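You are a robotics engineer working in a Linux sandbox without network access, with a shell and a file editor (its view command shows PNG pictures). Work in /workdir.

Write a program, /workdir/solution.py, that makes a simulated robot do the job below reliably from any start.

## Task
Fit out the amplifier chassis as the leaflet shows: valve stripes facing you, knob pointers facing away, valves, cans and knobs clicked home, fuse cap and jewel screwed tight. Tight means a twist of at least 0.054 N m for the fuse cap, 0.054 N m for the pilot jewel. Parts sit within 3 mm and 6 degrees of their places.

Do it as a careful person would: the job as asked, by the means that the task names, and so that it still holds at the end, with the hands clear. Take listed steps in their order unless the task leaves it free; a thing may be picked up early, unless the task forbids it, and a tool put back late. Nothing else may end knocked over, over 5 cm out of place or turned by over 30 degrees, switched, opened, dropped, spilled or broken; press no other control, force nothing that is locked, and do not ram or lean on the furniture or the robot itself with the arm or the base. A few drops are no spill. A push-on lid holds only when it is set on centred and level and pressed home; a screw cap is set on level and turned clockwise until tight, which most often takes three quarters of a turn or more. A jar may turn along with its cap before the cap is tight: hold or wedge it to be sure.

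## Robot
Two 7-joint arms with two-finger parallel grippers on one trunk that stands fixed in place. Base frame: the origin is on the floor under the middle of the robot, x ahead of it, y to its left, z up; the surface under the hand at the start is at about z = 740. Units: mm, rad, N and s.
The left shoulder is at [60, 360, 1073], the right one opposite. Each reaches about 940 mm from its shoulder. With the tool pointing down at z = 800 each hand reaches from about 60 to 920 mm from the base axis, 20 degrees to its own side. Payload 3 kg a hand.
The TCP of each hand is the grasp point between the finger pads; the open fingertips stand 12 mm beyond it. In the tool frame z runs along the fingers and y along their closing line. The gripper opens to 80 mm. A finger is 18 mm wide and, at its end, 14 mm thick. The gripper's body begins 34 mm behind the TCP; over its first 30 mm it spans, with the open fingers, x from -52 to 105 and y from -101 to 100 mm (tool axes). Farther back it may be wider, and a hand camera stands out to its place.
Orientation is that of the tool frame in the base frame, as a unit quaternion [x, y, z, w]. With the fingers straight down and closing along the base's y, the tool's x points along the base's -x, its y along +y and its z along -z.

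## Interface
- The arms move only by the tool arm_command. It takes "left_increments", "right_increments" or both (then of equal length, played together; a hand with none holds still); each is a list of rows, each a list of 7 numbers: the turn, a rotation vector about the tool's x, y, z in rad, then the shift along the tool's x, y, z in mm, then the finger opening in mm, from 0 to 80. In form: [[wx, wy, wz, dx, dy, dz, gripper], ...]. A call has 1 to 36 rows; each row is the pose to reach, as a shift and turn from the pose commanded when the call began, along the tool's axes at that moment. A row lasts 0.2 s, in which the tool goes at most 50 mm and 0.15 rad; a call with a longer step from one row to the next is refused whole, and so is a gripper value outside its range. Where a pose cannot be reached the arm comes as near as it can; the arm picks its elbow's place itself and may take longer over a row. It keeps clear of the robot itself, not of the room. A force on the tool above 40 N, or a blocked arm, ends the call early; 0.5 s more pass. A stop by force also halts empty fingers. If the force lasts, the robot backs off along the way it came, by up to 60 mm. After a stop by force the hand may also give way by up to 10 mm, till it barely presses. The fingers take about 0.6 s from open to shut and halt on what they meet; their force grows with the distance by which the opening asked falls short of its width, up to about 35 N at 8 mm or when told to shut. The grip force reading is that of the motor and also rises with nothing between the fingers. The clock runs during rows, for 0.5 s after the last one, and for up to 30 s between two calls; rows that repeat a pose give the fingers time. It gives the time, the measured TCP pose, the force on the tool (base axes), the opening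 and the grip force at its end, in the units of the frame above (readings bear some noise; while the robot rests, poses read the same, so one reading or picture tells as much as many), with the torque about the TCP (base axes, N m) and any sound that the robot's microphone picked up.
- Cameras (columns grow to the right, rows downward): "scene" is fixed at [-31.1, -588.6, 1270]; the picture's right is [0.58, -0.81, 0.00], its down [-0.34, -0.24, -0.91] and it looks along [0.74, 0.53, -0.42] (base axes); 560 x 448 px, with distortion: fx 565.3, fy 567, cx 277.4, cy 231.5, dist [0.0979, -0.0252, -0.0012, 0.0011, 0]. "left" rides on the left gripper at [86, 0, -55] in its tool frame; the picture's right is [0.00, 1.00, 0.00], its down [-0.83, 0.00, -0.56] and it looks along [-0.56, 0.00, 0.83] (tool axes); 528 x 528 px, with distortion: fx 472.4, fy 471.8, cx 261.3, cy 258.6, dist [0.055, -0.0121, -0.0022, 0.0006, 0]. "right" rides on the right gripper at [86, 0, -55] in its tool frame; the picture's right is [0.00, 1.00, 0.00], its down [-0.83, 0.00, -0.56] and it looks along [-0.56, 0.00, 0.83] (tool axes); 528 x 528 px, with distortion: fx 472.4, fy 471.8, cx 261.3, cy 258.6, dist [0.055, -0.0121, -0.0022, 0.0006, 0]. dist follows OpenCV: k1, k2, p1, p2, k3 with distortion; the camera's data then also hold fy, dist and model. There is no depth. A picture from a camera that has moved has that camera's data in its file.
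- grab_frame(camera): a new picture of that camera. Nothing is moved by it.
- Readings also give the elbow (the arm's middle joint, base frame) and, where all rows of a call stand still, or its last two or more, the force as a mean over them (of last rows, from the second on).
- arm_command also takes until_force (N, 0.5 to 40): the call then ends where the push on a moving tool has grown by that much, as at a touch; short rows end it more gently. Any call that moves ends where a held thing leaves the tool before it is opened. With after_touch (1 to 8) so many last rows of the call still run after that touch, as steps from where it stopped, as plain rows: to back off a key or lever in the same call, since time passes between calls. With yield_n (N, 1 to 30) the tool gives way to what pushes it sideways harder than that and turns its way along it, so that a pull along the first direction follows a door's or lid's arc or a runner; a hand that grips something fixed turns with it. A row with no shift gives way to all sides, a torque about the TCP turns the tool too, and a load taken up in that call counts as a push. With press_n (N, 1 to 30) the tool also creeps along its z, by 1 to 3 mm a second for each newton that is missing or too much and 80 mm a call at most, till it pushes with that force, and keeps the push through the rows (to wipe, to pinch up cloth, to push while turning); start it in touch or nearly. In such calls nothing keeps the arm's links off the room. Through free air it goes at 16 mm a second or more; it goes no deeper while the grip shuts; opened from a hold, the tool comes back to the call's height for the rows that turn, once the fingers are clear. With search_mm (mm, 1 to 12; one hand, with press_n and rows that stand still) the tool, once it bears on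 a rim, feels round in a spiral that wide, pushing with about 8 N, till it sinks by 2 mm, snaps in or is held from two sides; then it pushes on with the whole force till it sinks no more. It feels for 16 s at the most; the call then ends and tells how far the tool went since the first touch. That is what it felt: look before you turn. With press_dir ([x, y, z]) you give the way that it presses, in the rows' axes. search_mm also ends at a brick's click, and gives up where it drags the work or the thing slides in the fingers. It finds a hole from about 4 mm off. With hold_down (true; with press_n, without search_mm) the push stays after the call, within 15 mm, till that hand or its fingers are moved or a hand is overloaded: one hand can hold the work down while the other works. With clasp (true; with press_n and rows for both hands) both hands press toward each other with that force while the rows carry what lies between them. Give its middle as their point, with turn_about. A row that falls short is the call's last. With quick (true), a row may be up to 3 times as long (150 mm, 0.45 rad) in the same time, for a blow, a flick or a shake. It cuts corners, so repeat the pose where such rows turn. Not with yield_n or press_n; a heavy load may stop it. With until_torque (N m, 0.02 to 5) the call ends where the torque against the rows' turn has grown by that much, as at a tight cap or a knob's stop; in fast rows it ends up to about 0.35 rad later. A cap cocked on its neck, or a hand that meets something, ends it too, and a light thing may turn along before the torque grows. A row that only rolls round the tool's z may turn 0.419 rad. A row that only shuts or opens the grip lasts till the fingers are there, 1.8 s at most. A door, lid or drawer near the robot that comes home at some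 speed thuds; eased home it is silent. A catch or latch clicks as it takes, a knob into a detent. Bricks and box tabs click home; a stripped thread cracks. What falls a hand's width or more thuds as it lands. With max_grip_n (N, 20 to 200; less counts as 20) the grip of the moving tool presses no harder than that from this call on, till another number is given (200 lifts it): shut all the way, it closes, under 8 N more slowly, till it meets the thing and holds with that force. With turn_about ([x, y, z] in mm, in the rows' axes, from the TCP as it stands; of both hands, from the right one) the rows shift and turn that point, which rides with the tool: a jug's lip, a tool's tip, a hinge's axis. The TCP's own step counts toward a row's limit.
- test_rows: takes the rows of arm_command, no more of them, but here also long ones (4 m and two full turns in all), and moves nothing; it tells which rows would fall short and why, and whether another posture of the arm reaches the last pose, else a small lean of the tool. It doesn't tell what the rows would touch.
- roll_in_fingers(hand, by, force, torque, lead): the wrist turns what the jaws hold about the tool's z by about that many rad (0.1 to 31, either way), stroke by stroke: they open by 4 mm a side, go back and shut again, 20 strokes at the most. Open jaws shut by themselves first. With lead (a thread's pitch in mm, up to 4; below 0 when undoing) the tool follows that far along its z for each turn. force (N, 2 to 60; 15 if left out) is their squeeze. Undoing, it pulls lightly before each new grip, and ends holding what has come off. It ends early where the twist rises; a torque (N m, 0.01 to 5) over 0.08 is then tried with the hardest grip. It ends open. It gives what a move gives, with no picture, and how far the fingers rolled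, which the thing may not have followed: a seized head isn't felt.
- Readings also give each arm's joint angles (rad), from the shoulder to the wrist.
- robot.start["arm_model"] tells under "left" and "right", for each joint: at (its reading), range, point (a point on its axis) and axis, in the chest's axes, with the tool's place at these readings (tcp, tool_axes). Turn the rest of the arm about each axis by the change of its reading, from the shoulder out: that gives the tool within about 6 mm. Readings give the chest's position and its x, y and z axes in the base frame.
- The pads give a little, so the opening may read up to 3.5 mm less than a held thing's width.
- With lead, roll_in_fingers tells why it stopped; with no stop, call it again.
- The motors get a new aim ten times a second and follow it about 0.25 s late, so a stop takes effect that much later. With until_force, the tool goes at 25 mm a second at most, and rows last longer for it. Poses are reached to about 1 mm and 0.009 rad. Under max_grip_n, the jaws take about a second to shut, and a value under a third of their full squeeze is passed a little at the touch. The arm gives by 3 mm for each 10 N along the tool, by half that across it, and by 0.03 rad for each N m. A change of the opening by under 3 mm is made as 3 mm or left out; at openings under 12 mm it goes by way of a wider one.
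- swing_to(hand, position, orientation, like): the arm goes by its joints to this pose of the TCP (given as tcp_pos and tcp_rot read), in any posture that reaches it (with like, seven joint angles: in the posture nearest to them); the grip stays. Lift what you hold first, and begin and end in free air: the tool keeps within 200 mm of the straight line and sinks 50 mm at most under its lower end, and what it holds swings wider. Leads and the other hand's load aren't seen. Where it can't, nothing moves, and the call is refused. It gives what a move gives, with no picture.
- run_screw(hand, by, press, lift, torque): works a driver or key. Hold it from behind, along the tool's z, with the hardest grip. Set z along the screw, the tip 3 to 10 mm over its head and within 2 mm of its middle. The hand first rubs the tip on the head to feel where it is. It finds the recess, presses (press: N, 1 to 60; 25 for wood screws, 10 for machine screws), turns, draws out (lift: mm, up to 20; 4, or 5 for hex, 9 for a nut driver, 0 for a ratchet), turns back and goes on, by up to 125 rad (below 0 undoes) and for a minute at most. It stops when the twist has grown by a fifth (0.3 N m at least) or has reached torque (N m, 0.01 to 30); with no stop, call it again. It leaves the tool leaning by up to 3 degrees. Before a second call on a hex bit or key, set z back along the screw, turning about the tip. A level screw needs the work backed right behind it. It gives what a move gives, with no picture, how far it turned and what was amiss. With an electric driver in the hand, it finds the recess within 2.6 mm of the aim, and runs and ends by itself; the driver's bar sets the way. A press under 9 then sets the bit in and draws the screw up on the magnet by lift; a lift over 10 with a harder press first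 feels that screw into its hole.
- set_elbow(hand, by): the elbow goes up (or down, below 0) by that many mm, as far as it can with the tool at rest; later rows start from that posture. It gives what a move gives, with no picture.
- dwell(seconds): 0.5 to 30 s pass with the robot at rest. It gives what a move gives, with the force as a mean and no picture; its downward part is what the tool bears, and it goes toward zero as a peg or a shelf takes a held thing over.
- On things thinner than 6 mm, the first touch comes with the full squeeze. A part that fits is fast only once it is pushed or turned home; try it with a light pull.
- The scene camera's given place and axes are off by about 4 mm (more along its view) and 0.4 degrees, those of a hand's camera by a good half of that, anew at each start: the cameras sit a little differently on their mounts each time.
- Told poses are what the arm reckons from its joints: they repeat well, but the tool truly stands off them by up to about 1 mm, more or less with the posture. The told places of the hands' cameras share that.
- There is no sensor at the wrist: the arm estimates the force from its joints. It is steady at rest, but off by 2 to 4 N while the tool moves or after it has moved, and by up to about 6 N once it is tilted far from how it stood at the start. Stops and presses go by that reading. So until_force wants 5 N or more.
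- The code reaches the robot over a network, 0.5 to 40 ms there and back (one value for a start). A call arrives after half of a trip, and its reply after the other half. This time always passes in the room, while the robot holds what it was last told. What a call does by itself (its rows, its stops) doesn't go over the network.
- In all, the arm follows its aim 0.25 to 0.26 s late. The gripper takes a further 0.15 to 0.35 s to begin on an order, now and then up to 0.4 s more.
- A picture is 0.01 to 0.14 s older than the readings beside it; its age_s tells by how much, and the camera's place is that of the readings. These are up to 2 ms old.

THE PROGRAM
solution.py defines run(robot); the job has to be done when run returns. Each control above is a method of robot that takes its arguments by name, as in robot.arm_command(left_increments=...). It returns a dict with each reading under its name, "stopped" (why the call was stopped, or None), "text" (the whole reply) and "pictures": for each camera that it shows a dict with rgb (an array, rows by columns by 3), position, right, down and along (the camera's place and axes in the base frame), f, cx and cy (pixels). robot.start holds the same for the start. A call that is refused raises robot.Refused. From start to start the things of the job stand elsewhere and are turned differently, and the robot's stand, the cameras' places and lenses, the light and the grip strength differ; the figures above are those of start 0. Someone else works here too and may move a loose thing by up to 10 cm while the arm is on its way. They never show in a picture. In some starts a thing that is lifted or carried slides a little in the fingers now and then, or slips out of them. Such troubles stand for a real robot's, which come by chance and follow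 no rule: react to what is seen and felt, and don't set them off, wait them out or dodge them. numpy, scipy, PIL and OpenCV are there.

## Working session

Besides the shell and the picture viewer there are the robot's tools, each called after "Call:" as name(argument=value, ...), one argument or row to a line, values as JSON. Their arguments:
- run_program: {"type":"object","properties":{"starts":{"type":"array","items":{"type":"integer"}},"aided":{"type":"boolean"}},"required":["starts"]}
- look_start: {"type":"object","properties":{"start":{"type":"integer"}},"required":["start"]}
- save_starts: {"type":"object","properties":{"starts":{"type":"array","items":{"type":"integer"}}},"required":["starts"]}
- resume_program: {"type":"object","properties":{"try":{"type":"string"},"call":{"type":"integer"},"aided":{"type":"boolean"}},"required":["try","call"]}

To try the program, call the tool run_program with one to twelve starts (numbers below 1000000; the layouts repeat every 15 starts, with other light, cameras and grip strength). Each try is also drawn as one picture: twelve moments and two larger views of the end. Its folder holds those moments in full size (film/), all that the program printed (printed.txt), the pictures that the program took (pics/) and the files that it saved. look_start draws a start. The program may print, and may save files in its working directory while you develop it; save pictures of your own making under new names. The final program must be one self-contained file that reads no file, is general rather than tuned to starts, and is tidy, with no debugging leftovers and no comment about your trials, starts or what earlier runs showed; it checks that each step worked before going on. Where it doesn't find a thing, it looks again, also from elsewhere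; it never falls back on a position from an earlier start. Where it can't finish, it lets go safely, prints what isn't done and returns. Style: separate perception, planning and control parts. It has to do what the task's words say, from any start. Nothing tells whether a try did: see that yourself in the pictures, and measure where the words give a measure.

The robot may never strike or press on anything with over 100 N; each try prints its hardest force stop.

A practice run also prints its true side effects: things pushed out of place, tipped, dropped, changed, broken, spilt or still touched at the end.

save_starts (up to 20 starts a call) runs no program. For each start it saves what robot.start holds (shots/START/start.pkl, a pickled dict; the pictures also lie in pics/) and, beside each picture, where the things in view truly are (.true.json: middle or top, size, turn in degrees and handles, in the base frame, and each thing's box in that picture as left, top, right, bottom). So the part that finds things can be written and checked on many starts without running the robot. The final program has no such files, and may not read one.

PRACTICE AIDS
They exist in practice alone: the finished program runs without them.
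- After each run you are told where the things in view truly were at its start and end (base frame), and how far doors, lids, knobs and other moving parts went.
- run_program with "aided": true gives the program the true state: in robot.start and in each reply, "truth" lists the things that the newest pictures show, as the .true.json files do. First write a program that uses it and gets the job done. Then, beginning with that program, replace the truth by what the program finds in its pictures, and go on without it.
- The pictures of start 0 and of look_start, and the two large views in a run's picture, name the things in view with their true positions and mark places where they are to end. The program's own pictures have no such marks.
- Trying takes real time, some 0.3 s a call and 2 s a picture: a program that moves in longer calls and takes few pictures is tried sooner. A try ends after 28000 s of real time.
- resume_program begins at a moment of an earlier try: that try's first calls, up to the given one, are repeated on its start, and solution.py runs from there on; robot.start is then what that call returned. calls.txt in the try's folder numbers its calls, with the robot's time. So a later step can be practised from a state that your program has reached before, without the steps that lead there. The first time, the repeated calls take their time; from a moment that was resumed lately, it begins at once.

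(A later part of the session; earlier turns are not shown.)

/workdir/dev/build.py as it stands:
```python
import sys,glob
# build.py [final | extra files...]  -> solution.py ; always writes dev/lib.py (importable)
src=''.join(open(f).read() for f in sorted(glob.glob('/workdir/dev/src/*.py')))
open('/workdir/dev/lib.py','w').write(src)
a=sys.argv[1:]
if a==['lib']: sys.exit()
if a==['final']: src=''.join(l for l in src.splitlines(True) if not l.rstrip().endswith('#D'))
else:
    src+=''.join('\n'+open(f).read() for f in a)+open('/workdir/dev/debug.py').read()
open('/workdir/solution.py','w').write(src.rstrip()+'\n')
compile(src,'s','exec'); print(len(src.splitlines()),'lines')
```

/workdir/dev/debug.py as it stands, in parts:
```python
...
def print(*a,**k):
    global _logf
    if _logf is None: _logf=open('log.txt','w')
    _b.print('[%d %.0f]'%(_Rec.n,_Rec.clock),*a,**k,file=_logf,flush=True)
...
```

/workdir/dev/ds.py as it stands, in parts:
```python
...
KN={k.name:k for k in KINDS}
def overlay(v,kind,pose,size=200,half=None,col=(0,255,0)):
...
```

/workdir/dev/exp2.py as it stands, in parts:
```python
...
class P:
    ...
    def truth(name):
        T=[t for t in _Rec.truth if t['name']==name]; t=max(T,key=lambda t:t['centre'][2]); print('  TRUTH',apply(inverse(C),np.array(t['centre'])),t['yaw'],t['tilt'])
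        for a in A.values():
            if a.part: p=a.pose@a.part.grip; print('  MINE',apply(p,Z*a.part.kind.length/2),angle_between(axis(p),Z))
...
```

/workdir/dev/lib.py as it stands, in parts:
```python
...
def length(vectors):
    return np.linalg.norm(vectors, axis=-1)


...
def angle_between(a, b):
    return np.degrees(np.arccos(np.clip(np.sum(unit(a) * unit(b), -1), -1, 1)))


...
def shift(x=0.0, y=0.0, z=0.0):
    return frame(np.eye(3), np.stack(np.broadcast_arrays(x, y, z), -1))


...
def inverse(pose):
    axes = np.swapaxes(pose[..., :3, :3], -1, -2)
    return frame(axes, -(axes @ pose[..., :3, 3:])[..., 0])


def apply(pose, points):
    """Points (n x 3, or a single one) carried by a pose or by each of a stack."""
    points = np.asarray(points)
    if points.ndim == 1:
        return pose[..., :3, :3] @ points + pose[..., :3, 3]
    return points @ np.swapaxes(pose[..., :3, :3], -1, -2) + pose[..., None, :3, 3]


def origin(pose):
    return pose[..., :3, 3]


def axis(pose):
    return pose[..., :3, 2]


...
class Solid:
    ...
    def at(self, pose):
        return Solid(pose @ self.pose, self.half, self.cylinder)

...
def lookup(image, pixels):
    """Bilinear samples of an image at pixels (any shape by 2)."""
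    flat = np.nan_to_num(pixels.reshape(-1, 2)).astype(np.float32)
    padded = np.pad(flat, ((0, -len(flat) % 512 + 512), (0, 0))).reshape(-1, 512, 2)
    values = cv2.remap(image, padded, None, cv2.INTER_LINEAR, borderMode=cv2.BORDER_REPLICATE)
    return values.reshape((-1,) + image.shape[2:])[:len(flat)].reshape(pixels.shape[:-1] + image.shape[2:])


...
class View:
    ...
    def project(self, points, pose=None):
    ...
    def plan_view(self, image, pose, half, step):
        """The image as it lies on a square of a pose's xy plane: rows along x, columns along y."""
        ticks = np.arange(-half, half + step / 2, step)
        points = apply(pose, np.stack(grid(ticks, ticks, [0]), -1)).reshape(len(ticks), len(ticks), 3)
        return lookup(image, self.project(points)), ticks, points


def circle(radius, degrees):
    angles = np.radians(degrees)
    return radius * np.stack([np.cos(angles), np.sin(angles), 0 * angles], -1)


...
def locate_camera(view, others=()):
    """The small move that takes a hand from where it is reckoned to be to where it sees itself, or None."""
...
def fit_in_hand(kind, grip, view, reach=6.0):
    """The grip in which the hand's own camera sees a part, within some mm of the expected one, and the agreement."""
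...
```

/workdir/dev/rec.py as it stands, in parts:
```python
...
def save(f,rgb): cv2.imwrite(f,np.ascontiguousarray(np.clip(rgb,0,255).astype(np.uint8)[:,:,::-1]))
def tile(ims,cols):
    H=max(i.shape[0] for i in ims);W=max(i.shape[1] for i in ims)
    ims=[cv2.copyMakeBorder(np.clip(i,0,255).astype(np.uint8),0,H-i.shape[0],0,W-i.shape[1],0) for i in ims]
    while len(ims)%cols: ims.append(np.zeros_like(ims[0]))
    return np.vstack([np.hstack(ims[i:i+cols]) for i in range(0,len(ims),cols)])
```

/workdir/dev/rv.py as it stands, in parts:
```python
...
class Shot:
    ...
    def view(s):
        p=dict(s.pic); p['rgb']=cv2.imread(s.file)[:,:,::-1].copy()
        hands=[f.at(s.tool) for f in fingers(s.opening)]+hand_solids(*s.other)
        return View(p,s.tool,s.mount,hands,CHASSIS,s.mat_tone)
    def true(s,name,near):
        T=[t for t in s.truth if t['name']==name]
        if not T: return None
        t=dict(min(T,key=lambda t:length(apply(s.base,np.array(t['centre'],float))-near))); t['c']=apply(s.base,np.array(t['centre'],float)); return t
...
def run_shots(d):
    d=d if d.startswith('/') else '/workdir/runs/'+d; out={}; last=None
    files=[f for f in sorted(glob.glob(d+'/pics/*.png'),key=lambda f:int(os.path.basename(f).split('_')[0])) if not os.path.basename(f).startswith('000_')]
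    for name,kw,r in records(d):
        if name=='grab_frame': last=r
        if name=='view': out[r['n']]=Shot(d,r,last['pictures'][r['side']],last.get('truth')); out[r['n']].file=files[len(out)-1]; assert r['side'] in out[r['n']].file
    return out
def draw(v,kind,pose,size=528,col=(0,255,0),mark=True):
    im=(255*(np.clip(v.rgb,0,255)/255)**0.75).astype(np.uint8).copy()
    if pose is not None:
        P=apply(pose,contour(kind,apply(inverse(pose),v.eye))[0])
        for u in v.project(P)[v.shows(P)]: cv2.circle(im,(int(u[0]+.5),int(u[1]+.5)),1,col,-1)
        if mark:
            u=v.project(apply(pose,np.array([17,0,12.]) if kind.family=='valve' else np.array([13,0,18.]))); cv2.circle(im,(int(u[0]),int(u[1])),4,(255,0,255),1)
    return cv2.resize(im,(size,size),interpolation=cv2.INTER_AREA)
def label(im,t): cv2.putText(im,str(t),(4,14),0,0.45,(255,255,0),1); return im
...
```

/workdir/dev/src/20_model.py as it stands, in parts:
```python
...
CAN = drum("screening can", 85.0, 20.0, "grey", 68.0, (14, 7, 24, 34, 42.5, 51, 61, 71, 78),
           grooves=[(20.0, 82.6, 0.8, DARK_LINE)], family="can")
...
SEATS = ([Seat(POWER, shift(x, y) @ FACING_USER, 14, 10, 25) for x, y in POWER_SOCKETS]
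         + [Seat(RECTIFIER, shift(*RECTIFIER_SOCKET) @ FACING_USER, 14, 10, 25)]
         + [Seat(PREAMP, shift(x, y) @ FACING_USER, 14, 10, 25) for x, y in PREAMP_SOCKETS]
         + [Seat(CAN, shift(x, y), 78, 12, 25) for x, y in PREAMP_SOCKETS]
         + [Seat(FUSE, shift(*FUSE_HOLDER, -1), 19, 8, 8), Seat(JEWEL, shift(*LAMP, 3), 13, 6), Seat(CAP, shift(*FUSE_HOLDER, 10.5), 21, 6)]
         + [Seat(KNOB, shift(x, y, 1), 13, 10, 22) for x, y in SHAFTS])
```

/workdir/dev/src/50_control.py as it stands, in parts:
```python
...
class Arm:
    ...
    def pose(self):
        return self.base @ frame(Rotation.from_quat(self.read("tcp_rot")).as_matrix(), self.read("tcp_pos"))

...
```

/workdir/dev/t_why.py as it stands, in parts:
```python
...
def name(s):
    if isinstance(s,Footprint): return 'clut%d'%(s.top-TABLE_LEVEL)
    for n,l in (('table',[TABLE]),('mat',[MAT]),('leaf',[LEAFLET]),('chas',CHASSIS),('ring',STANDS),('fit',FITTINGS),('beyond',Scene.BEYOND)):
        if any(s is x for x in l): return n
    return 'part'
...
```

```bash
cd /workdir/runs && sed -n 31,130p 011_start9/log.txt | sed -e 's/  */ /g' -e 's/power valve at ([-0-9, ]*)/S/' | grep -v "^\[[0-9 ]*\] visits" | cut -c1-135
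```

```text
[94 191] ===== S
[98 218] mine power [ 56. 417.1 -48.5] ax [0.89, -0.45, 0.03] mk ?-27 | err [ 1.3 -1.8 0.6] true yaw 64.0 tilt 90 my tilt 89
[98 218] PICK ('left', 's38 p90 r-180', np.float64(47.0), 'cost 2.5 effort 1.1')
[101 229] track agree 0.41 colour 0.32 moved [ 0.4 -0.5 -0.4]
[104 233] descent short 0.6
[105 234] take left power valve opening 31.7
[107 236] grip left agree 0.48 moved [-2. 0.2 -0.9] 2.2 deg s36 p88 r-180
[107 236] mine power [ 57.7 415.6 21.3] ax [0.89, -0.45, 0.08] mk ?-27 | err [ 2.3 -1.7 0.9] true yaw 64.0 tilt 90 my tilt 85
[111 244] grip left agree 0.51 moved [ 1.5 -0.3 -1.1] 0.3 deg s37 p87 r-180
[111 244] mine power [-110.7 -78.8 103.3] ax [-0.0, -0.69, 0.72] mk 59 | err [-0.7 -1.3 1.8] true yaw -7.0 tilt 49 my tilt 44
[112 244] guest s87 p0 r-30 agree 0.37 moved [-0.1 0.1 0.3]
[115 247] grip left agree 0.60 moved [-0.1 0.2 1.6] 3.7 deg s37 p91 r-165
[115 247] mine power [-110.4 -80. 102.2] ax [0.01, -0.74, 0.68] mk 56 | err [-0.5 -1.5 0.7] true yaw -7.0 tilt 49 my tilt 47
[116 247] guest s87 p0 r30 agree 0.49 moved [-0.6 0.1 0.8]
[121 254] take right power valve opening 31.2
[126 260] grip right agree 0.54 moved [-0.7 0.2 1.4] 1.2 deg s88 p1 r30
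[126 260] mine power [-111.2 -78.4 102.4] ax [0.0, -0.72, 0.7] mk -107 | err [-0.6 -0.4 1.5] true yaw -7.0 tilt 49 my tilt 46
[128 264] grip right agree 0.60 moved [1.3 0.2 1.6] 3.5 deg s89 p-3 r29
[128 264] mine power [60.6 27.6 77.7] ax [-0.05, -0.03, 1.0] mk -180 | err [ 0.2 -1.3 -0.2] true yaw -89.0 tilt 3 my tilt 4
[128 264] camera fix [0.1 0. 0.3]
[133 270] touch at 10.3 nudge 0 0 0 [1.3 1.9 0.5]
[135 270] grip right agree 0.55 moved [ 0.2 -0.1 -1.2] 1.3 deg s88 p-4 r30
[135 270] mine power [61.3 27.9 76.2] ax [-0.02, -0.01, 1.0] mk 180 | err [-0.2 -1. 1.3] true yaw -89.0 tilt 1 my tilt 1
[135 270] camera fix [ 0. -0.3 0.1]
[136 272] S: the power valve has slid in the fingers
[140 281] grip right agree 0.55 moved [ 0.1 -0.1 -0.4] 1.3 deg s87 p-5 r30
[140 281] mine power [-109.7 -84.7 106.4] ax [-0.04, -0.67, 0.74] mk 95 | err [-1.1 -1.8 0.6] true yaw -177.0 tilt 44 my tilt 42
[141 281] guest s24 p90 r0 agree 0.51 moved [ 0.7 -0.9 0.4]
[145 286] take left power valve opening 30.8
[150 293] grip left agree 0.65 moved [ 1. 0.1 -1.1] 0.6 deg s25 p89 r0
[150 293] mine power [-108.5 -84.1 106.9] ax [-0.03, -0.67, 0.74] mk 97 | err [-0.5 0.4 0.4] true yaw -177.0 tilt 44 my tilt 42
[153 300] grip left agree 0.66 moved [-0.1 0. 0. ] 0.0 deg s25 p89 r0
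[153 300] mine power [-108.4 -84.2 106.9] ax [-0.03, -0.67, 0.74] mk 97 | err [-0.5 -0.6 0.5] true yaw -177.0 tilt 44 my tilt 42
[154 300] guest s87 p0 r-30 agree 0.52 moved [-0.7 -0.8 -0.1]
[159 306] take right power valve opening 31.0
[164 313] grip right agree 0.57 moved [ 0. -0.2 1.5] 0.9 deg s88 p1 r-30
[164 313] mine power [-109. -83.9 105.6] ax [-0.03, -0.68, 0.73] mk 99 | err [-0.3 -1. -0.3] true yaw -177.0 tilt 44 my tilt 43
[166 317] grip right agree 0.57 moved [-0.1 -0. -0.2] 0.6 deg s88 p-0 r-31
[166 317] mine power [62.5 28. 79.2] ax [-0.01, 0.0, 1.0] mk 180 | err [ 0.1 -0.9 0.3] true yaw -91.0 tilt 1 my tilt 1
[166 317] camera fix [ 0.3 -0.3 0.2]
[171 323] touch at 10.8 nudge 0 0 0 [1.4 1. 1.8]
[173 324] grip right agree 0.59 moved [-0.6 -0.1 0.7] 0.2 deg s89 p-1 r-30
[173 324] mine power [62.5 27.7 74.9] ax [0.0, 0.0, 1.0] mk 180 | err [ 1.1 -1.2 0. ] true yaw -91.0 tilt 1 my tilt 0
[173 324] camera fix [ 0. -0.1 -0.1]
[178 329] touch at 10.1 nudge 1.3 0 0 [0. 0.1 2.7]
[180 330] grip right agree 0.55 moved [-0.8 0. -1. ] 0.6 deg s88 p1 r-30
[180 330] mine power [61.8 27.2 75.8] ax [0.0, -0.01, 1.0] mk 180 | err [ 1.4 -1.7 1. ] true yaw -91.0 tilt 0 my tilt 0
[180 330] camera fix [ 0. 0.1 -0.3]
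[185 335] touch at 11.1 nudge -1.3 0 0 [-0.6 1.7 3.1]
[187 336] grip right agree 0.59 moved [ 0.6 -0. 0.9] 1.1 deg s89 p-1 r-30
[187 336] mine power [62.1 28. 74.5] ax [-0.01, 0.01, 1.0] mk 180 | err [ 0.7 -0.9 -0.4] true yaw -91.0 tilt 0 my tilt 1
[187 336] camera fix [-0. -0.1 0. ]
[192 341] touch at 10.6 nudge 0 1.2 3 [2.1 0.7 2.7]
[194 342] grip right agree 0.60 moved [-0.1 0.1 0.2] 0.3 deg s89 p-1 r-30
[194 342] mine power [61.7 26.6 73.7] ax [0.01, -0.01, 1.0] mk -176 | err [ 0.3 -0.3 -0.1] true yaw -88.0 tilt 1 my tilt 0
[194 342] camera fix [ 0.2 -0.2 0.1]
[199 348] touch at 10.5 nudge 0 -1.2 -3 [2.7 1.3 3.4]
[201 349] grip right agree 0.60 moved [-0.1 -0.4 -0.3] 0.8 deg s88 p-1 r-31
[201 349] mine power [60.8 28.5 73.8] ax [-0.0, 0.01, 1.0] mk 176 | err [ 0.4 -0.5 -0. ] true yaw -95.0 tilt 1 my tilt 1
[201 349] camera fix [ 0.3 -0.2 -0.1]
[206 354] touch at 10.5 nudge 2.6 0 -3 [1.7 2.1 3.1]
[208 355] grip right agree 0.55 moved [ 0.4 0. -2.7] 3.3 deg s86 p-4 r-30
[208 355] mine power [59.2 29. 76.7] ax [-0.05, 0.03, 1.0] mk 176 | err [-0.2 0.1 2.8] true yaw -94.0 tilt 0 my tilt 4
[208 355] camera fix [ 0.2 -0.2 0.1]
[213 360] touch at 13.3 nudge -2.6 0 3 [0.9 1.5 2.7]
[214 361] S: the power valve at (62, 28) does not go in
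[216 362] grip right agree 0.62 moved [-1. -0.1 2.5] 2.2 deg s88 p-2 r-29
[216 362] mine power [63.1 27.2 76.7] ax [0.03, -0.01, 1.0] mk -180 | err [ 0.7 -0.7 -0.2] true yaw -91.0 tilt 3 my tilt 2
[216 362] camera fix [ 0.1 -0.2 -0.1]
[221 368] touch at 10.2 nudge 0 0 0 [1.6 2.3 1.5]
[223 368] grip right agree 0.60 moved [0. 0. 0.] 0.0 deg s88 p-2 r-29
[223 368] mine power [62.5 27.8 74.4] ax [-0.0, -0.0, 1.0] mk 179 | err [ 0. -1.1 -0.5] true yaw -91.0 tilt 1 my tilt 0
[223 368] camera fix [ 0.2 -0.3 -0.1]
[228 374] touch at 10.1 nudge 1.3 0 0 [1.3 1.2 1.1]
[230 374] grip right agree 0.54 moved [ 0.4 0. -2.5] 3.1 deg s86 p-5 r-28
[230 374] mine power [60.6 28.8 77.3] ax [-0.05, 0.02, 1.0] mk 179 | err [ 0.2 -0.1 2.4] true yaw -92.0 tilt 0 my tilt 3
[230 374] camera fix [ 0.1 -0.1 -0. ]
[235 380] touch at 12.9 nudge -1.3 0 0 [0. 1.8 1.1]
[237 381] grip right agree 0.59 moved [-1.1 -0.1 1.5] 0.7 deg s87 p-5 r-28
[237 381] mine power [64.1 27.2 73.2] ax [0.01, 0.0, 1.0] mk 179 | err [ 0.7 -0.7 1.4] true yaw -92.0 tilt 2 my tilt 1
[237 381] camera fix [-0.1 -0.3 0. ]
[242 386] touch at 11.2 nudge 0 1.2 3 [-0.3 1.5 2. ]
[244 387] grip right agree 0.54 moved [ 0.6 0.2 -1.2] 1.0 deg s86 p-5 r-27
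[244 387] mine power [62.2 27.3 75.4] ax [-0.02, -0.0, 1.0] mk -178 | err [-0.2 -0.6 2.5] true yaw -88.0 tilt 2 my tilt 1
[244 387] camera fix None
[250 393] touch at 13.2 nudge 0 -1.2 -3 [1.6 1. 1.5]
[252 394] grip right agree 0.55 moved [-0.8 -0.2 -0.1] 1.5 deg s86 p-7 r-27
[252 394] mine power [62.3 28.4 73.8] ax [-0.01, 0.02, 1.0] mk 176 | err [-0.1 -0.5 2. ] true yaw -95.0 tilt 1 my tilt 1
[252 394] camera fix [-0. -0.3 0.1]
[257 399] touch at 16.1 nudge 2.6 0 -3 [2.2 1.6 2.3]
[259 400] grip right agree 0.56 moved [-0.4 0. 0.6] 0.4 deg s87 p-7 r-26
[259 400] mine power [59.4 27.8 73.6] ax [0.0, -0.0, 1.0] mk 177 | err [-0. -0.1 1.7] true yaw -94.0 tilt 2 my tilt 0
[259 400] camera fix [ 0.1 -0.3 -0.1]
[264 405] touch at 12.4 nudge -2.6 0 3 [2.5 3.3 1.5]
[265 406] S: the power valve at (62, 28) does not go in
[267 407] grip right agree 0.61 moved [-0.3 0.1 1.5] 1.6 deg s88 p-5 r-26
```

```bash
cd /workdir/dev && rm -f ../tmp/m.png && OMP_NUM_THREADS=1 python3 rv.py 528 3 011_start9 111 112 126 135 208 216
```

```text
(no output)
```

View /workdir/tmp/m.png

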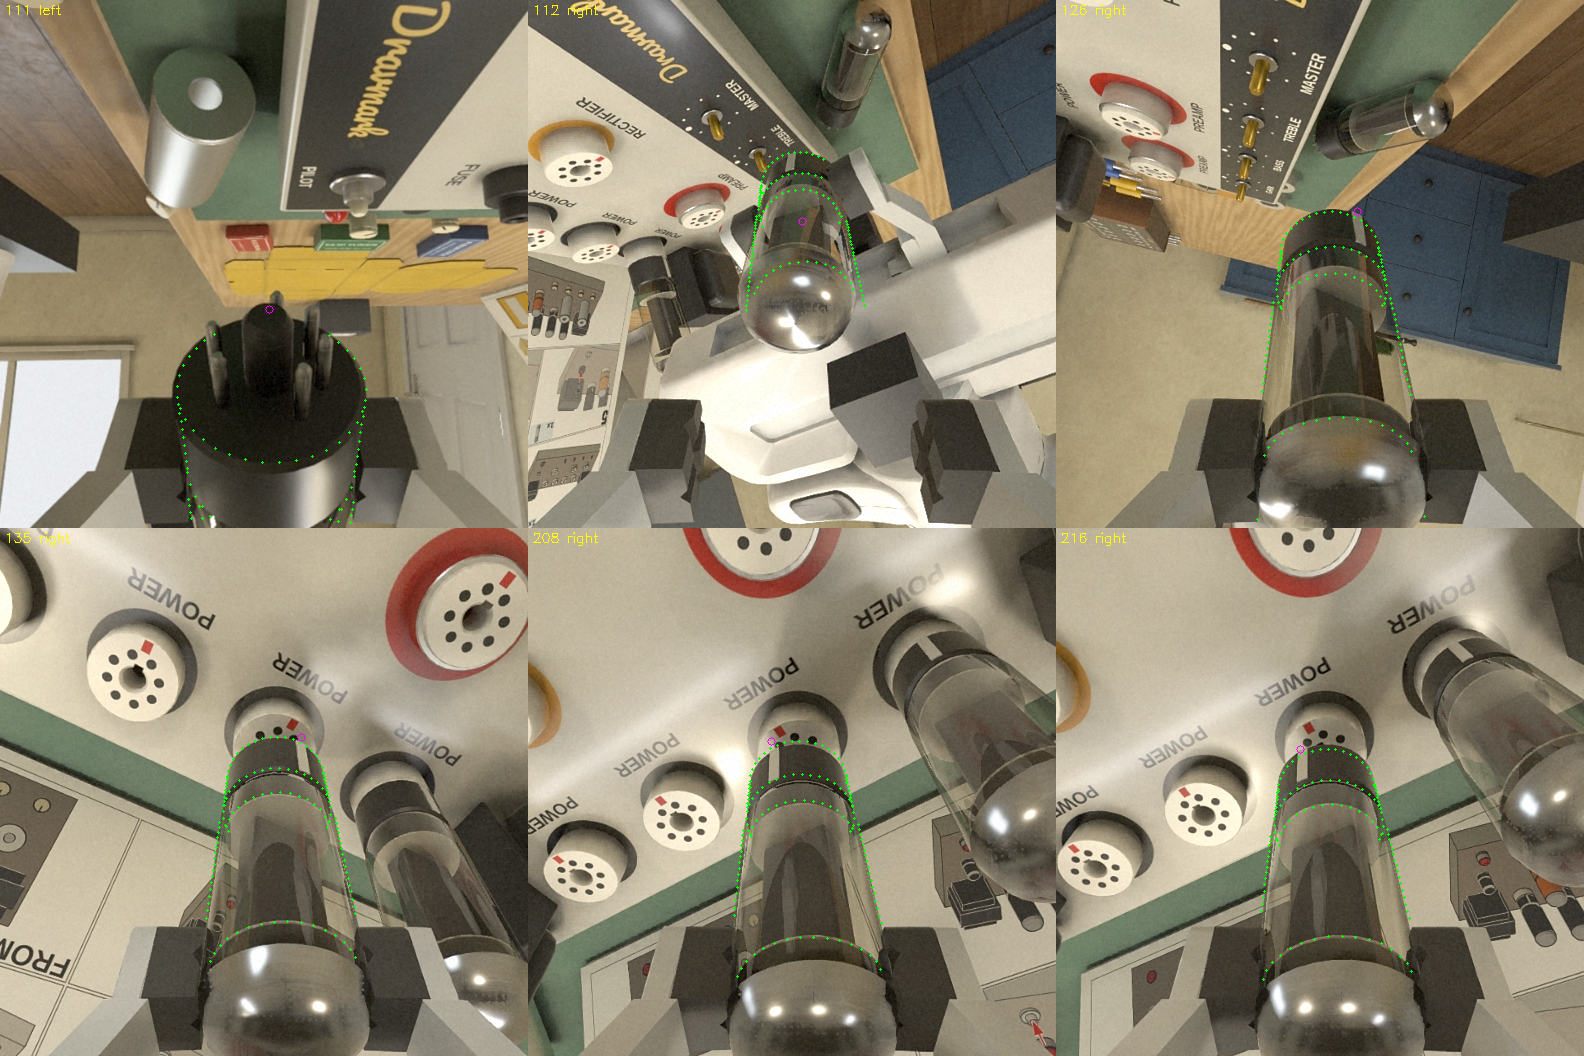

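```bash
cd /workdir/dev && cat ds.py | head -30; grep -h SEATED ../runs/011_start*/log.txt | cut -c1-130; python3 - <<'E'
from rv import *
S=run_shots('011_start9'); s=S[94]; print(s.truth[0]); print([ (t['name'],t['centre'],t['yaw']) for t in s.truth])
E
```

```text
from lib import *; from rec import *
def dataset(st):
    d=pickle.load(open(f'/workdir/tmp/set{st}.pkl','rb')); C=np.eye(4); V=[]
    for t in d['truth']: t['c']=apply(inverse(d['left']['C']),np.array(t['centre']))
    for side in ('right','left'):
        fix=C@inverse(d[side]['C'])
        for s in d[side]['shots']:
            T=fix@s['tool']
            v=View(s['pic'],T,d[side]['mount'],[f.at(T) for f in fingers(80)],CHASSIS); v.side=side; v.close=origin(T)[2]<150; v.file=s['file']
            V.append(v)
    return C,V,d['truth']
def ortho(v,C,x0,x1,y0,y1,z,step=1,img=None):
    xs=np.arange(x1,x0,-step);ys=np.arange(y1,y0,-step)
    P=apply(C,np.stack(grid(xs,ys,[z]),-1)).reshape(len(xs),len(ys),3)
    return lookup(v.rgb if img is None else img,v.project(P)),v.shows(P),P
def mosaic(V,C,z=-37,step=1,box=(-260,260,-480,560)):
    best=None
    for v in V:
        im,ok,P=ortho(v,C,*box,z,step); d=np.where(ok,length(P[...,:2]-v.eye[:2]),1e4)
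        if best is None: best=np.full(d.shape,1e3); out=np.zeros_like(im)
        m=d<best; out[m]=im[m]; best[m]=d[m]
    return out
KN={k.name:k for k in KINDS}
def overlay(v,kind,pose,size=200,half=None,col=(0,255,0)):
    c=v.project(apply(pose,kind.middle)); h=(half or kind.length/2+12)*v.focal[0]/length(apply(pose,kind.middle)-v.eye); sc=size/2/h
    M=np.array([[sc,0,size/2-sc*c[0]],[0,sc,size/2-sc*c[1]]])
    im=cv2.warpAffine((255*(np.clip(np.float32(v.rgb),0,255)/255)**0.7).astype(np.uint8),M,(size,size),flags=cv2.INTER_CUBIC)
    P=apply(pose,contour(kind,apply(inverse(pose),v.eye))[0]); ok=v.shows(P)
    for u,o in zip(v.project(P)@M[:,:2].T+M[:,2],ok):
        if o and 0<=u[0]<size-1 and 0<=u[1]<size-1: im[int(u[1]+.5),int(u[0]+.5)]=col
[95 197] SEATED power valve at (62, 84) agree 0.50 off [-0.  -0.1  0.7] tilt 1.2 yaw -0.3
[453 808] SEATED power valve at (62, -28) agree 0.50 off [-0.5  0.3  0.8] tilt 1.0 yaw -1.3
[802 1279] SEATED rectifier valve at (-10, -56) agree 0.48 off [-1.1 -0.3  0.3] tilt 0.4 yaw -1.3
[1472 2028] SEATED preamp valve at (-10, 60) agree 0.45 off [-0.8 -0.3  0.5] tilt 0.6 yaw 0.5
[1543 2155] SEATED screening can at (-10, 140) agree 0.44 off [-1.   0.4  0.1] tilt 0.5 yaw -0.0
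[1598 2283] SEATED screening can at (-10, 60) agree 0.43 off [0.4 1.  0.2] tilt 0.2 yaw -0.0
[1629 2338] SEATED mains fuse at (-10, -150) agree 0.41 off [0.5 0.  0.3] tilt 0.2 yaw -0.0
[662 1007] SEATED power valve at (62, -28) agree 0.54 off [0.1 0.2 0.8] tilt 1.2 yaw 0.3
[883 1349] SEATED rectifier valve at (-10, -56) agree 0.49 off [-0.4 -0.1  0. ] tilt 0.1 yaw 0.1
[1033 1699] SEATED preamp valve at (-10, 140) agree 0.53 off [-1.2 -0.1  0.8] tilt 0.7 yaw -0.9
[1164 2021] SEATED preamp valve at (-10, 60) agree 0.51 off [-0.8  0.2  0.1] tilt 0.6 yaw 0.2
[1214 2152] SEATED screening can at (-10, 140) agree 0.51 off [0.  0.7 0.2] tilt 0.1 yaw -0.0
[1269 2249] SEATED screening can at (-10, 60) agree 0.48 off [-0.6  0.5  0.1] tilt 0.3 yaw -0.0
[94 191] SEATED power valve at (62, 84) agree 0.52 off [-0.4 -0.4  0.5] tilt 0.4 yaw -0.4
[514 876] SEATED power valve at (62, -28) agree 0.55 off [-0.1 -0.1  0.6] tilt 0.7 yaw -0.2
[792 1330] SEATED rectifier valve at (-10, -56) agree 0.49 off [-0.4 -0.2  0.4] tilt 0.4 yaw -0.7
[951 1647] SEATED screening can at (-10, 140) agree 0.57 off [-0.4  1.   0.5] tilt 0.2 yaw -0.0
[1024 1999] SEATED mains fuse at (-10, -150) agree 0.56 off [-1.  -0.5 -0.6] tilt 0.1 yaw 0.0
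[1148 2237] SEATED pointer knob at (-72, 97) agree 0.48 off [0.1 0.2 0. ] tilt 1.4 yaw -2.9
[1173 2279] SEATED pointer knob at (-72, 39) agree 0.44 off [-0.3  0.1  0. ] tilt 0.2 yaw -2.6
[1199 2324] SEATED pointer knob at (-72, -19) agree 0.43 off [-0.1  0.3  0. ] tilt 0.4 yaw 2.4
{'name': 'amplifier chassis', 'centre': [548.0, 175.0, 811.0], 'size': [390.0, 200.0, 118.0], 'yaw': -90.0, 'tilt': 0, 'foot_top_z': [752.0, 870.0]}
[('amplifier chassis', [548.0, 175.0, 811.0], -90.0), ('power valve', [406.0, 251.0, 768.0], -32.0), ('power valve', [612.0, 259.0, 858.0], -90.0), ('power valve', [605.0, 593.0, 756.0], 64.0), ('power valve', [714.0, 429.0, 768.0], -137.0), ('preamp valve', [704.0, 581.0, 756.0], -75.0), ('preamp valve', [633.0, 413.0, 767.0], 4.0), ('rectifier valve', [515.0, 463.0, 768.0], -91.0), ('screening can', [724.0, -116.0, 772.0], -67.0), ('screening can', [405.0, -6.0, 772.0], 107.0), ('pointer knob', [365.0, -142.0, 754.0], -16.0), ('pointer knob', [364.0, 74.0, 749.0], 68.0), ('pointer knob', [528.0, -191.0, 761.0], -51.0), ('pointer knob', [610.0, -219.0, 749.0], 31.0), ('fuse cap', [545.0, -101.0, 764.0], 21.0), ('pilot jewel', [497.0, -142.0, 762.0], -168.0)]
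```

```bash
cd /workdir/dev && cat > t_unwrap.py <<'E'
from rv import *
ims=[]
for run,n,si in [('011_start0',95,0),('011_start5',662,2),('011_start9',94,0),('011_start9',514,2),('011_start0',802,4),('011_start5',883,4),('011_start5',1033,5),('011_start5',1164,6),('011_start0',1472,6)]:
    s=run_shots(run)[n]; v=s.view(); seat=SEATS[si]; k=seat.kind
    fix=locate_camera(v,[so.at(seat.pose) for so in k.body]); 
    if fix is not None: v.tool=fix@v.tool
    eye=apply(inverse(seat.pose),v.eye); b=np.degrees(np.arctan2(eye[1],eye[0]))
    hs=np.arange(k.length+4,k.length-30,-0.1); az=b+np.arange(-85,85,1.0)
    R=k.body[2].half[0]
    P=circle(R,az)[None]+hs[:,None,None]*Z
    im=lookup(v.rgb,v.project(apply(seat.pose,P.reshape(-1,3)))).reshape(len(hs),len(az),3)
    im=np.ascontiguousarray((255*(im/255)**.75).astype(np.uint8))
    for d in range(0,30,5): cv2.line(im,(0,40+10*d),(10,40+10*d),(0,255,0)); cv2.putText(im,str(d),(12,44+10*d),0,.35,(0,255,0))
    g=np.log(im[:,60:110].mean((1,2))+8); d=ndimage.gaussian_filter1d(g,2,order=1); i=np.argmin(d[80:200])+80
    print(k.name,'edge below top %.1f'%(k.length-hs[i]),'eye',eye,fix is not None)
    ims.append(im)
save('../tmp/m.png',tile(ims,9))
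E
rm -f ../tmp/m.png; OMP_NUM_THREADS=1 python3 t_unwrap.py
```

```text
power valve edge below top 11.1 eye [ 86.37   0.82 187.49] False
power valve edge below top 9.8 eye [ 83.93 -11.81 191.95] True
power valve edge below top 14.3 eye [ 80.18  18.26 191.75] False
power valve edge below top 10.8 eye [ 93.79   3.84 181.88] True
rectifier valve edge below top 9.2 eye [ 72.49  41.74 174.49] True
rectifier valve edge below top 10.0 eye [ 84.97  -0.13 170.95] False
preamp valve edge below top 13.7 eye [ 81.01  22.74 167.89] True
preamp valve edge below top 10.6 eye [ 90.21  -4.79 164.77] True
preamp valve edge below top 15.2 eye [ 83.97   0.66 166.81] True
```

View /workdir/tmp/m.png

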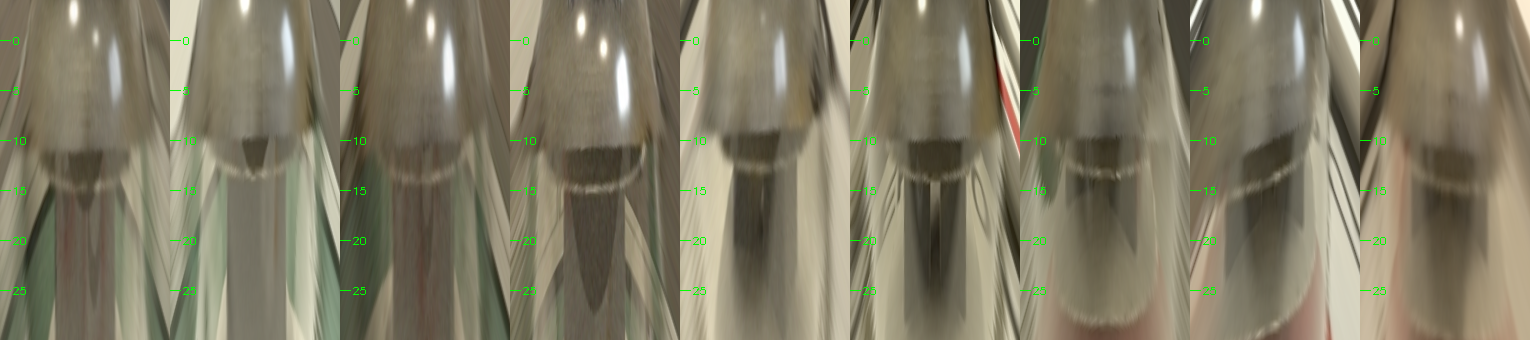

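```bash
cd /workdir/dev && cat > t_hand.py <<'E'
from rv import *
import sys,collections
def cls(k,grip):
    g=inverse(grip); p=angle_between(-axis(g),Z); s=apply(g,Z*3)[2]
    return 'crown' if p<35 else 'side+' if (p<115 and g[2,0]<0) else 'side-' if p<115 else 'foot'
def cases(runs,step=1):
    for run in runs:
        for n,s in list(run_shots(run).items())[::step]:
            if s.held and s.held[0][0]==s.side:
                k=KN[s.held[0][1]]; grip=s.held[0][2]; t=s.true(k.name,apply(s.tool@grip,k.middle))
                if t is not None and length(t['c']-apply(s.tool@grip,k.middle))<20: yield run,n,s,k,grip,t
if __name__=='__main__':
    runs=[os.path.basename(d) for a in sys.argv[1].split(',') for d in sorted(glob.glob('../runs/'+a+'*'))]
    only=sys.argv[2].split(',') if len(sys.argv)>2 else None
    out=collections.defaultdict(list)
    for run,n,s,k,grip,t in cases(runs):
        key=k.name.split()[0][:5]+k.name.split()[-1][0]+' '+cls(k,grip)
        if only and not any(o in key for o in only): continue
        v=s.view(); g,a=fit_in_hand(k,grip,v); P=s.tool@g
        e=s.tool[:3,:3].T@(apply(P,k.middle)-t['c']); tl=angle_between(axis(P),Z); tl=min(tl,180-tl) if t['tilt']<=90 and tl>95 else tl
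        out[key].append((*e,tl-t['tilt'],a,n,int(run.split('start')[1])))
    for key,L in sorted(out.items()):
        L=np.array(L); bad=L[np.argsort(-length(L[:,:3]-np.median(L[:,:3],0)))[:4]]
        print('%-13s n%3d'%(key,len(L)),'mean',L[:,:4].mean(0).round(1),'sd',L[:,:4].std(0).round(2),'agree %.2f'%L[:,4].mean(),'worst',[(int(b[6]),int(b[5]),round(length(b[:3]),1)) for b in bad])
E
python3 build.py lib; time OMP_NUM_THREADS=1 python3 t_hand.py 011 | sed 's/np.float64//g'
```

```text
fusec crown   n  2 mean [-3.  -0.2  2.8  0.2] sd [0.09 0.6  0.43 1.9 ] agree 0.66 worst [(9, 1063, (4.5)), (9, 1065, (3.7))]
mainsf crown  n  5 mean [ 0.2 -0.   0.   0.3] sd [0.54 0.3  0.89 2.41] agree 0.53 worst [(9, 1015, (1.6)), (5, 1284, (1.2)), (0, 1615, (0.8)), (9, 1013, (1.0))]
pilotj crown  n  2 mean [ 2.4 -0.3 -2.1  0.3] sd [0.04 0.36 0.59 0.85] agree 0.65 worst [(0, 1641, (2.8)), (0, 1643, (3.7))]
pointk crown  n 10 mean [-1.4  0.2  1.5  0.4] sd [0.57 0.31 0.69 2.6 ] agree 0.48 worst [(9, 1090, (3.4)), (9, 1088, (3.1)), (9, 1187, (1.3)), (9, 1161, (1.2))]
powerv crown  n217 mean [-1.1  0.  -0.6 -0.7] sd [1.24 0.56 2.01 1.96] agree 0.54 worst [(9, 568, (11.7)), (0, 591, (8.4)), (9, 572, (7.8)), (0, 579, (7.1))]
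powerv side+  n 78 mean [-0.5 -0.1 -0.2 -0.8] sd [2.42 0.5  1.95 2.72] agree 0.57 worst [(9, 555, (12.0)), (9, 558, (10.0)), (0, 113, (10.5)), (0, 117, (8.7))]
powerv side-  n 15 mean [-1.6 -0.2  1.8 -0.7] sd [3.07 0.45 1.39 1.57] agree 0.49 worst [(9, 544, (11.2)), (9, 540, (7.4)), (9, 534, (5.3)), (9, 529, (3.6))]
preamv crown  n 92 mean [ 0.1  0.1 -1.  -1. ] sd [0.64 0.33 0.84 1.1 ] agree 0.58 worst [(5, 1152, (2.6)), (0, 1392, (2.4)), (5, 1015, (1.6)), (0, 1425, (1.7))]
preamv foot   n  6 mean [-1.9  0.3  0.4 -1.2] sd [0.71 0.38 1.13 2.07] agree 0.65 worst [(0, 1406, (2.6)), (0, 1412, (3.1)), (0, 1403, (2.6)), (5, 1133, (2.1))]
preamv side+  n  7 mean [-1.9  0.4 -0.4 -2.7] sd [0.61 0.31 0.82 1.88] agree 0.63 worst [(0, 817, (3.1)), (5, 992, (2.7)), (0, 825, (2.2)), (0, 1368, (2.2))]
preamv side-  n  5 mean [ 7.1  0.5 -2.8 -3.8] sd [1.45 0.64 1.53 5.09] agree 0.45 worst [(9, 835, (9.5)), (9, 809, (8.8)), (9, 867, (7.6)), (9, 805, (5.7))]
rectiv crown  n 14 mean [-0.6 -0.3 -0.3 -0.1] sd [0.63 0.37 0.59 0.98] agree 0.54 worst [(9, 773, (2.1)), (5, 872, (1.1)), (0, 731, (0.9)), (5, 870, (0.6))]
rectiv foot   n  2 mean [-1.3 -0.9  2.2  1.6] sd [0.34 0.21 0.56 0.35] agree 0.57 worst [(5, 854, (2.2)), (5, 859, (3.3))]
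rectiv side+  n  2 mean [-1.8 -0.6  1.  -0.9] sd [0.13 0.03 0.4  0.18] agree 0.62 worst [(9, 764, (2.1)), (9, 760, (2.2))]
rectiv side-  n  2 mean [ 0.4 -0.4  0.7 -1.9] sd [0.83 0.21 0.28 0.01] agree 0.54 worst [(0, 715, (1.2)), (0, 719, (1.4))]
screec crown  n 14 mean [ 2.7 -0.1 -2.5 -0.5] sd [0.81 0.33 0.99 1.67] agree 0.52 worst [(0, 1532, (5.9)), (0, 1530, (5.0)), (0, 1588, (2.0)), (0, 1501, (4.1))]
screec side+  n 16 mean [-1.4 -0.1 -0.5 -1.1] sd [3.36 0.58 3.73 1.6 ] agree 0.60 worst [(5, 1191, (9.2)), (5, 1243, (8.4)), (9, 914, (8.1)), (5, 1247, (7.6))]
real	0m38.465s
user	0m37.491s
sys	0m0.603s
```

```bash
cd /workdir/dev && cat > t_tp.py <<'E'
from t_hand import *
ims=[]
for a in sys.argv[2:]:
    if 'start' in a: S=run_shots(a); continue
    s=S[int(a)]; k=KN[s.held[0][1]]; v=s.view(); g,ag=fit_in_hand(k,s.held[0][2],v); P=s.tool@g
    t=s.true(k.name,apply(P,k.middle)); print(a,k.name,t['size'],t['tilt'],'%.0f'%angle_between(axis(P),Z),s.opening,'e',s.tool[:3,:3].T@(apply(P,k.middle)-t['c']),'%.2f'%ag)
    sz=int(sys.argv[1])
    if k.length<40: ims.append(label(overlay(v,k,P,sz,k.length/2+9),a))
    else: ims.append(label(draw(v,k,P,sz),a))
save('../tmp/m.png',tile(ims,4))
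E
rm -f ../tmp/m.png; OMP_NUM_THREADS=1 python3 t_tp.py 400 011_start9 1063 1090 1187 1015 011_start0 1641 1532 1588 011_start9 914
```

```text
1063 fuse cap [21.0, 21.0, 25.0] 0 2 20.2 e [-3.05 -0.77  3.21] 0.67
1090 pointer knob [23.0, 23.0, 18.0] 4 1 22.0 e [-2.33  0.12  2.45] 0.49
1187 pointer knob [23.0, 23.0, 18.0] 0 3 22.2 e [-0.39  0.76  0.93] 0.47
1015 mains fuse [6.0, 6.0, 32.0] 3 1 5.3 e [-0.45 -0.13  1.52] 0.48
1641 pilot jewel [19.0, 19.0, 20.0] 0 1 18.6 e [ 2.41  0.1  -1.48] 0.66
1532 screening can [40.0, 40.0, 85.0] 6 7 40.3 e [ 3.   -0.29 -5.08] 0.53
1588 screening can [40.0, 40.0, 85.0] 1 0 39.9 e [ 1.41  0.01 -1.38] 0.55
914 screening can [40.0, 40.0, 85.0] 46 47 39.4 e [-6.33  0.78  4.92] 0.65
```

View /workdir/tmp/m.png

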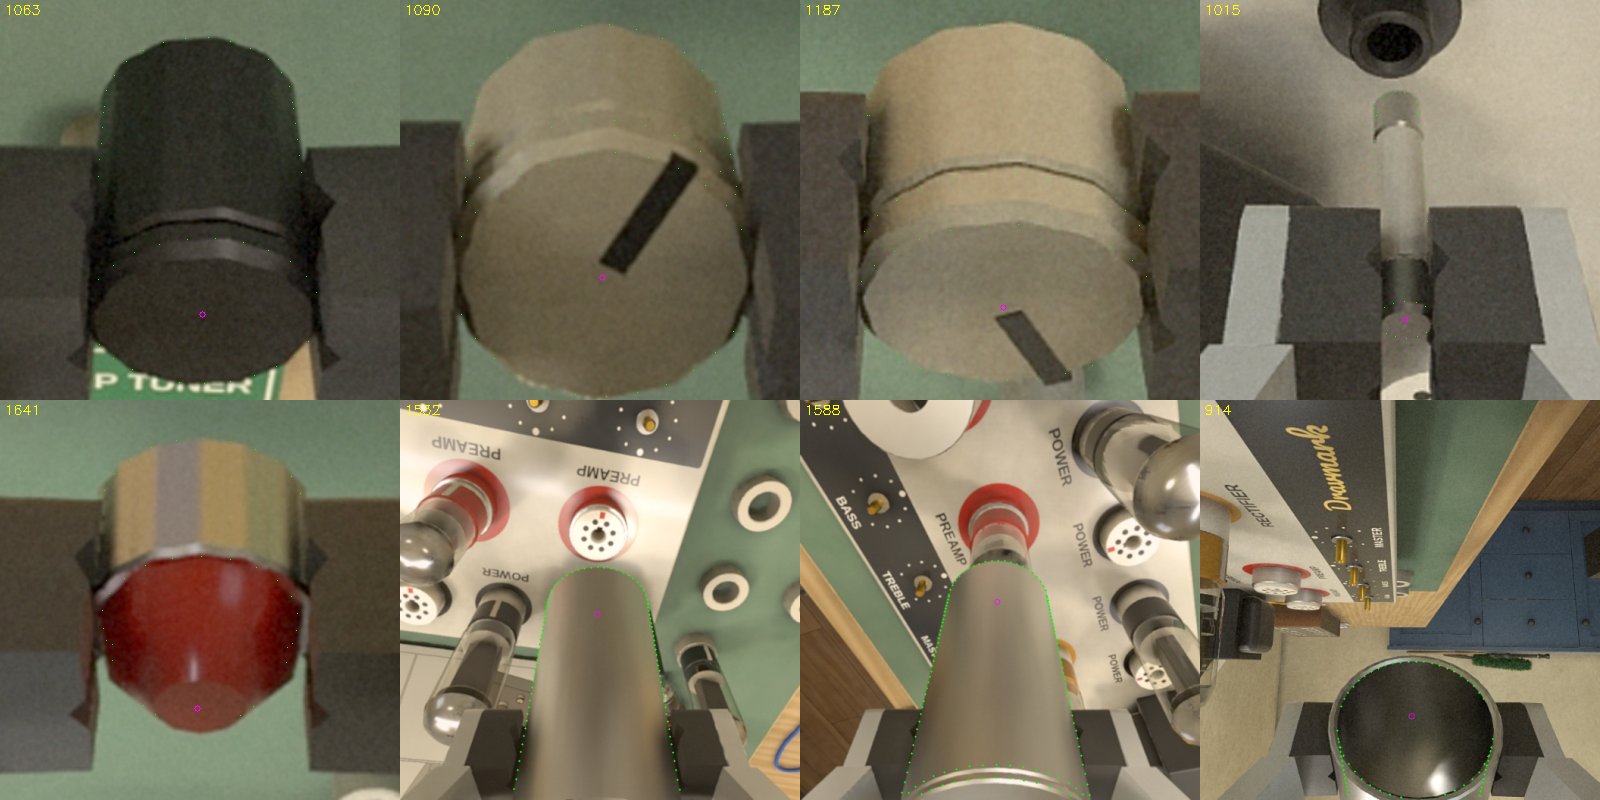

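```bash
cd /workdir/dev && cat > t_sect.py <<'E'
from rv import *
def sect(v,pose,k,R,lo,hi,px=12):
    """picture resampled on the meridian plane facing the eye (left: unwrap on radius R; right: plane through the axis)"""
    eye=apply(inverse(pose),v.eye); b=np.degrees(np.arctan2(eye[1],eye[0]))
    hs=np.arange(hi,lo,-1/px); az=b+np.arange(-88,88,1.0)
    P=circle(R,az)[None]+hs[:,None,None]*Z
    im=lookup(v.rgb,v.project(apply(pose,P.reshape(-1,3)))).reshape(len(hs),len(az),3)
    im=np.ascontiguousarray((255*(im/255)**.6).astype(np.uint8))
    for d in range(int(np.ceil(lo)),int(hi)):
        y=int((hi-d)*px); cv2.line(im,(84,y),(92 if d%5==0 else 87,y),(0,255,0)); 
        if d%5==0: cv2.putText(im,str(d),(94,y+4),0,.35,(0,255,0))
    return im
def top(v,pose,h,half,px=7):
    im,_,_=v.plan_view(v.rgb,pose@shift(z=h),half,1/px); im=np.ascontiguousarray((255*(im/255)**.6).astype(np.uint8)); c=im.shape[0]//2
    for d in range(-int(half),int(half)+1): cv2.line(im,(c+d*px,c-(4 if d%5==0 else 1)),(c+d*px,c+(4 if d%5==0 else 1)),(0,255,0)); cv2.line(im,(c-(4 if d%5==0 else 1),c+d*px),(c+(4 if d%5==0 else 1),c+d*px),(0,255,0))
    return im
if __name__=='__main__':
  ims=[];tops=[]
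  for run,n,si in [('011_start0',1598,8),('011_start5',1214,7),('011_start9',951,7),('011_start9',1173,14),('011_start9',1199,15)]:
    s=run_shots(run)[n]; v=s.view(); seat=SEATS[si]; k=seat.kind
    fix=locate_camera(v,[so.at(seat.pose) for so in k.body]); print(fix is not None,s.true(k.name,origin(seat.pose))['c']-origin(seat.pose))
    if fix is not None: v.tool=fix@v.tool
    ims.append(sect(v,seat.pose,k,k.width/2,k.length-22,k.length+4)); tops.append(top(v,seat.pose,k.length,k.width/2+3,7 if k is CAN else 11))
  save('../tmp/m.png',tile(ims+tops,5))
E
rm -f ../tmp/m.png; OMP_NUM_THREADS=1 python3 t_sect.py
```

```text
True [ 0.06 -0.09 42.05]
False [ 1.05  0.53 42.35]
True [ 0.2   0.37 42.47]
False [-0.56  1.01  8.85]
False [-0.6   1.01  8.85]
```

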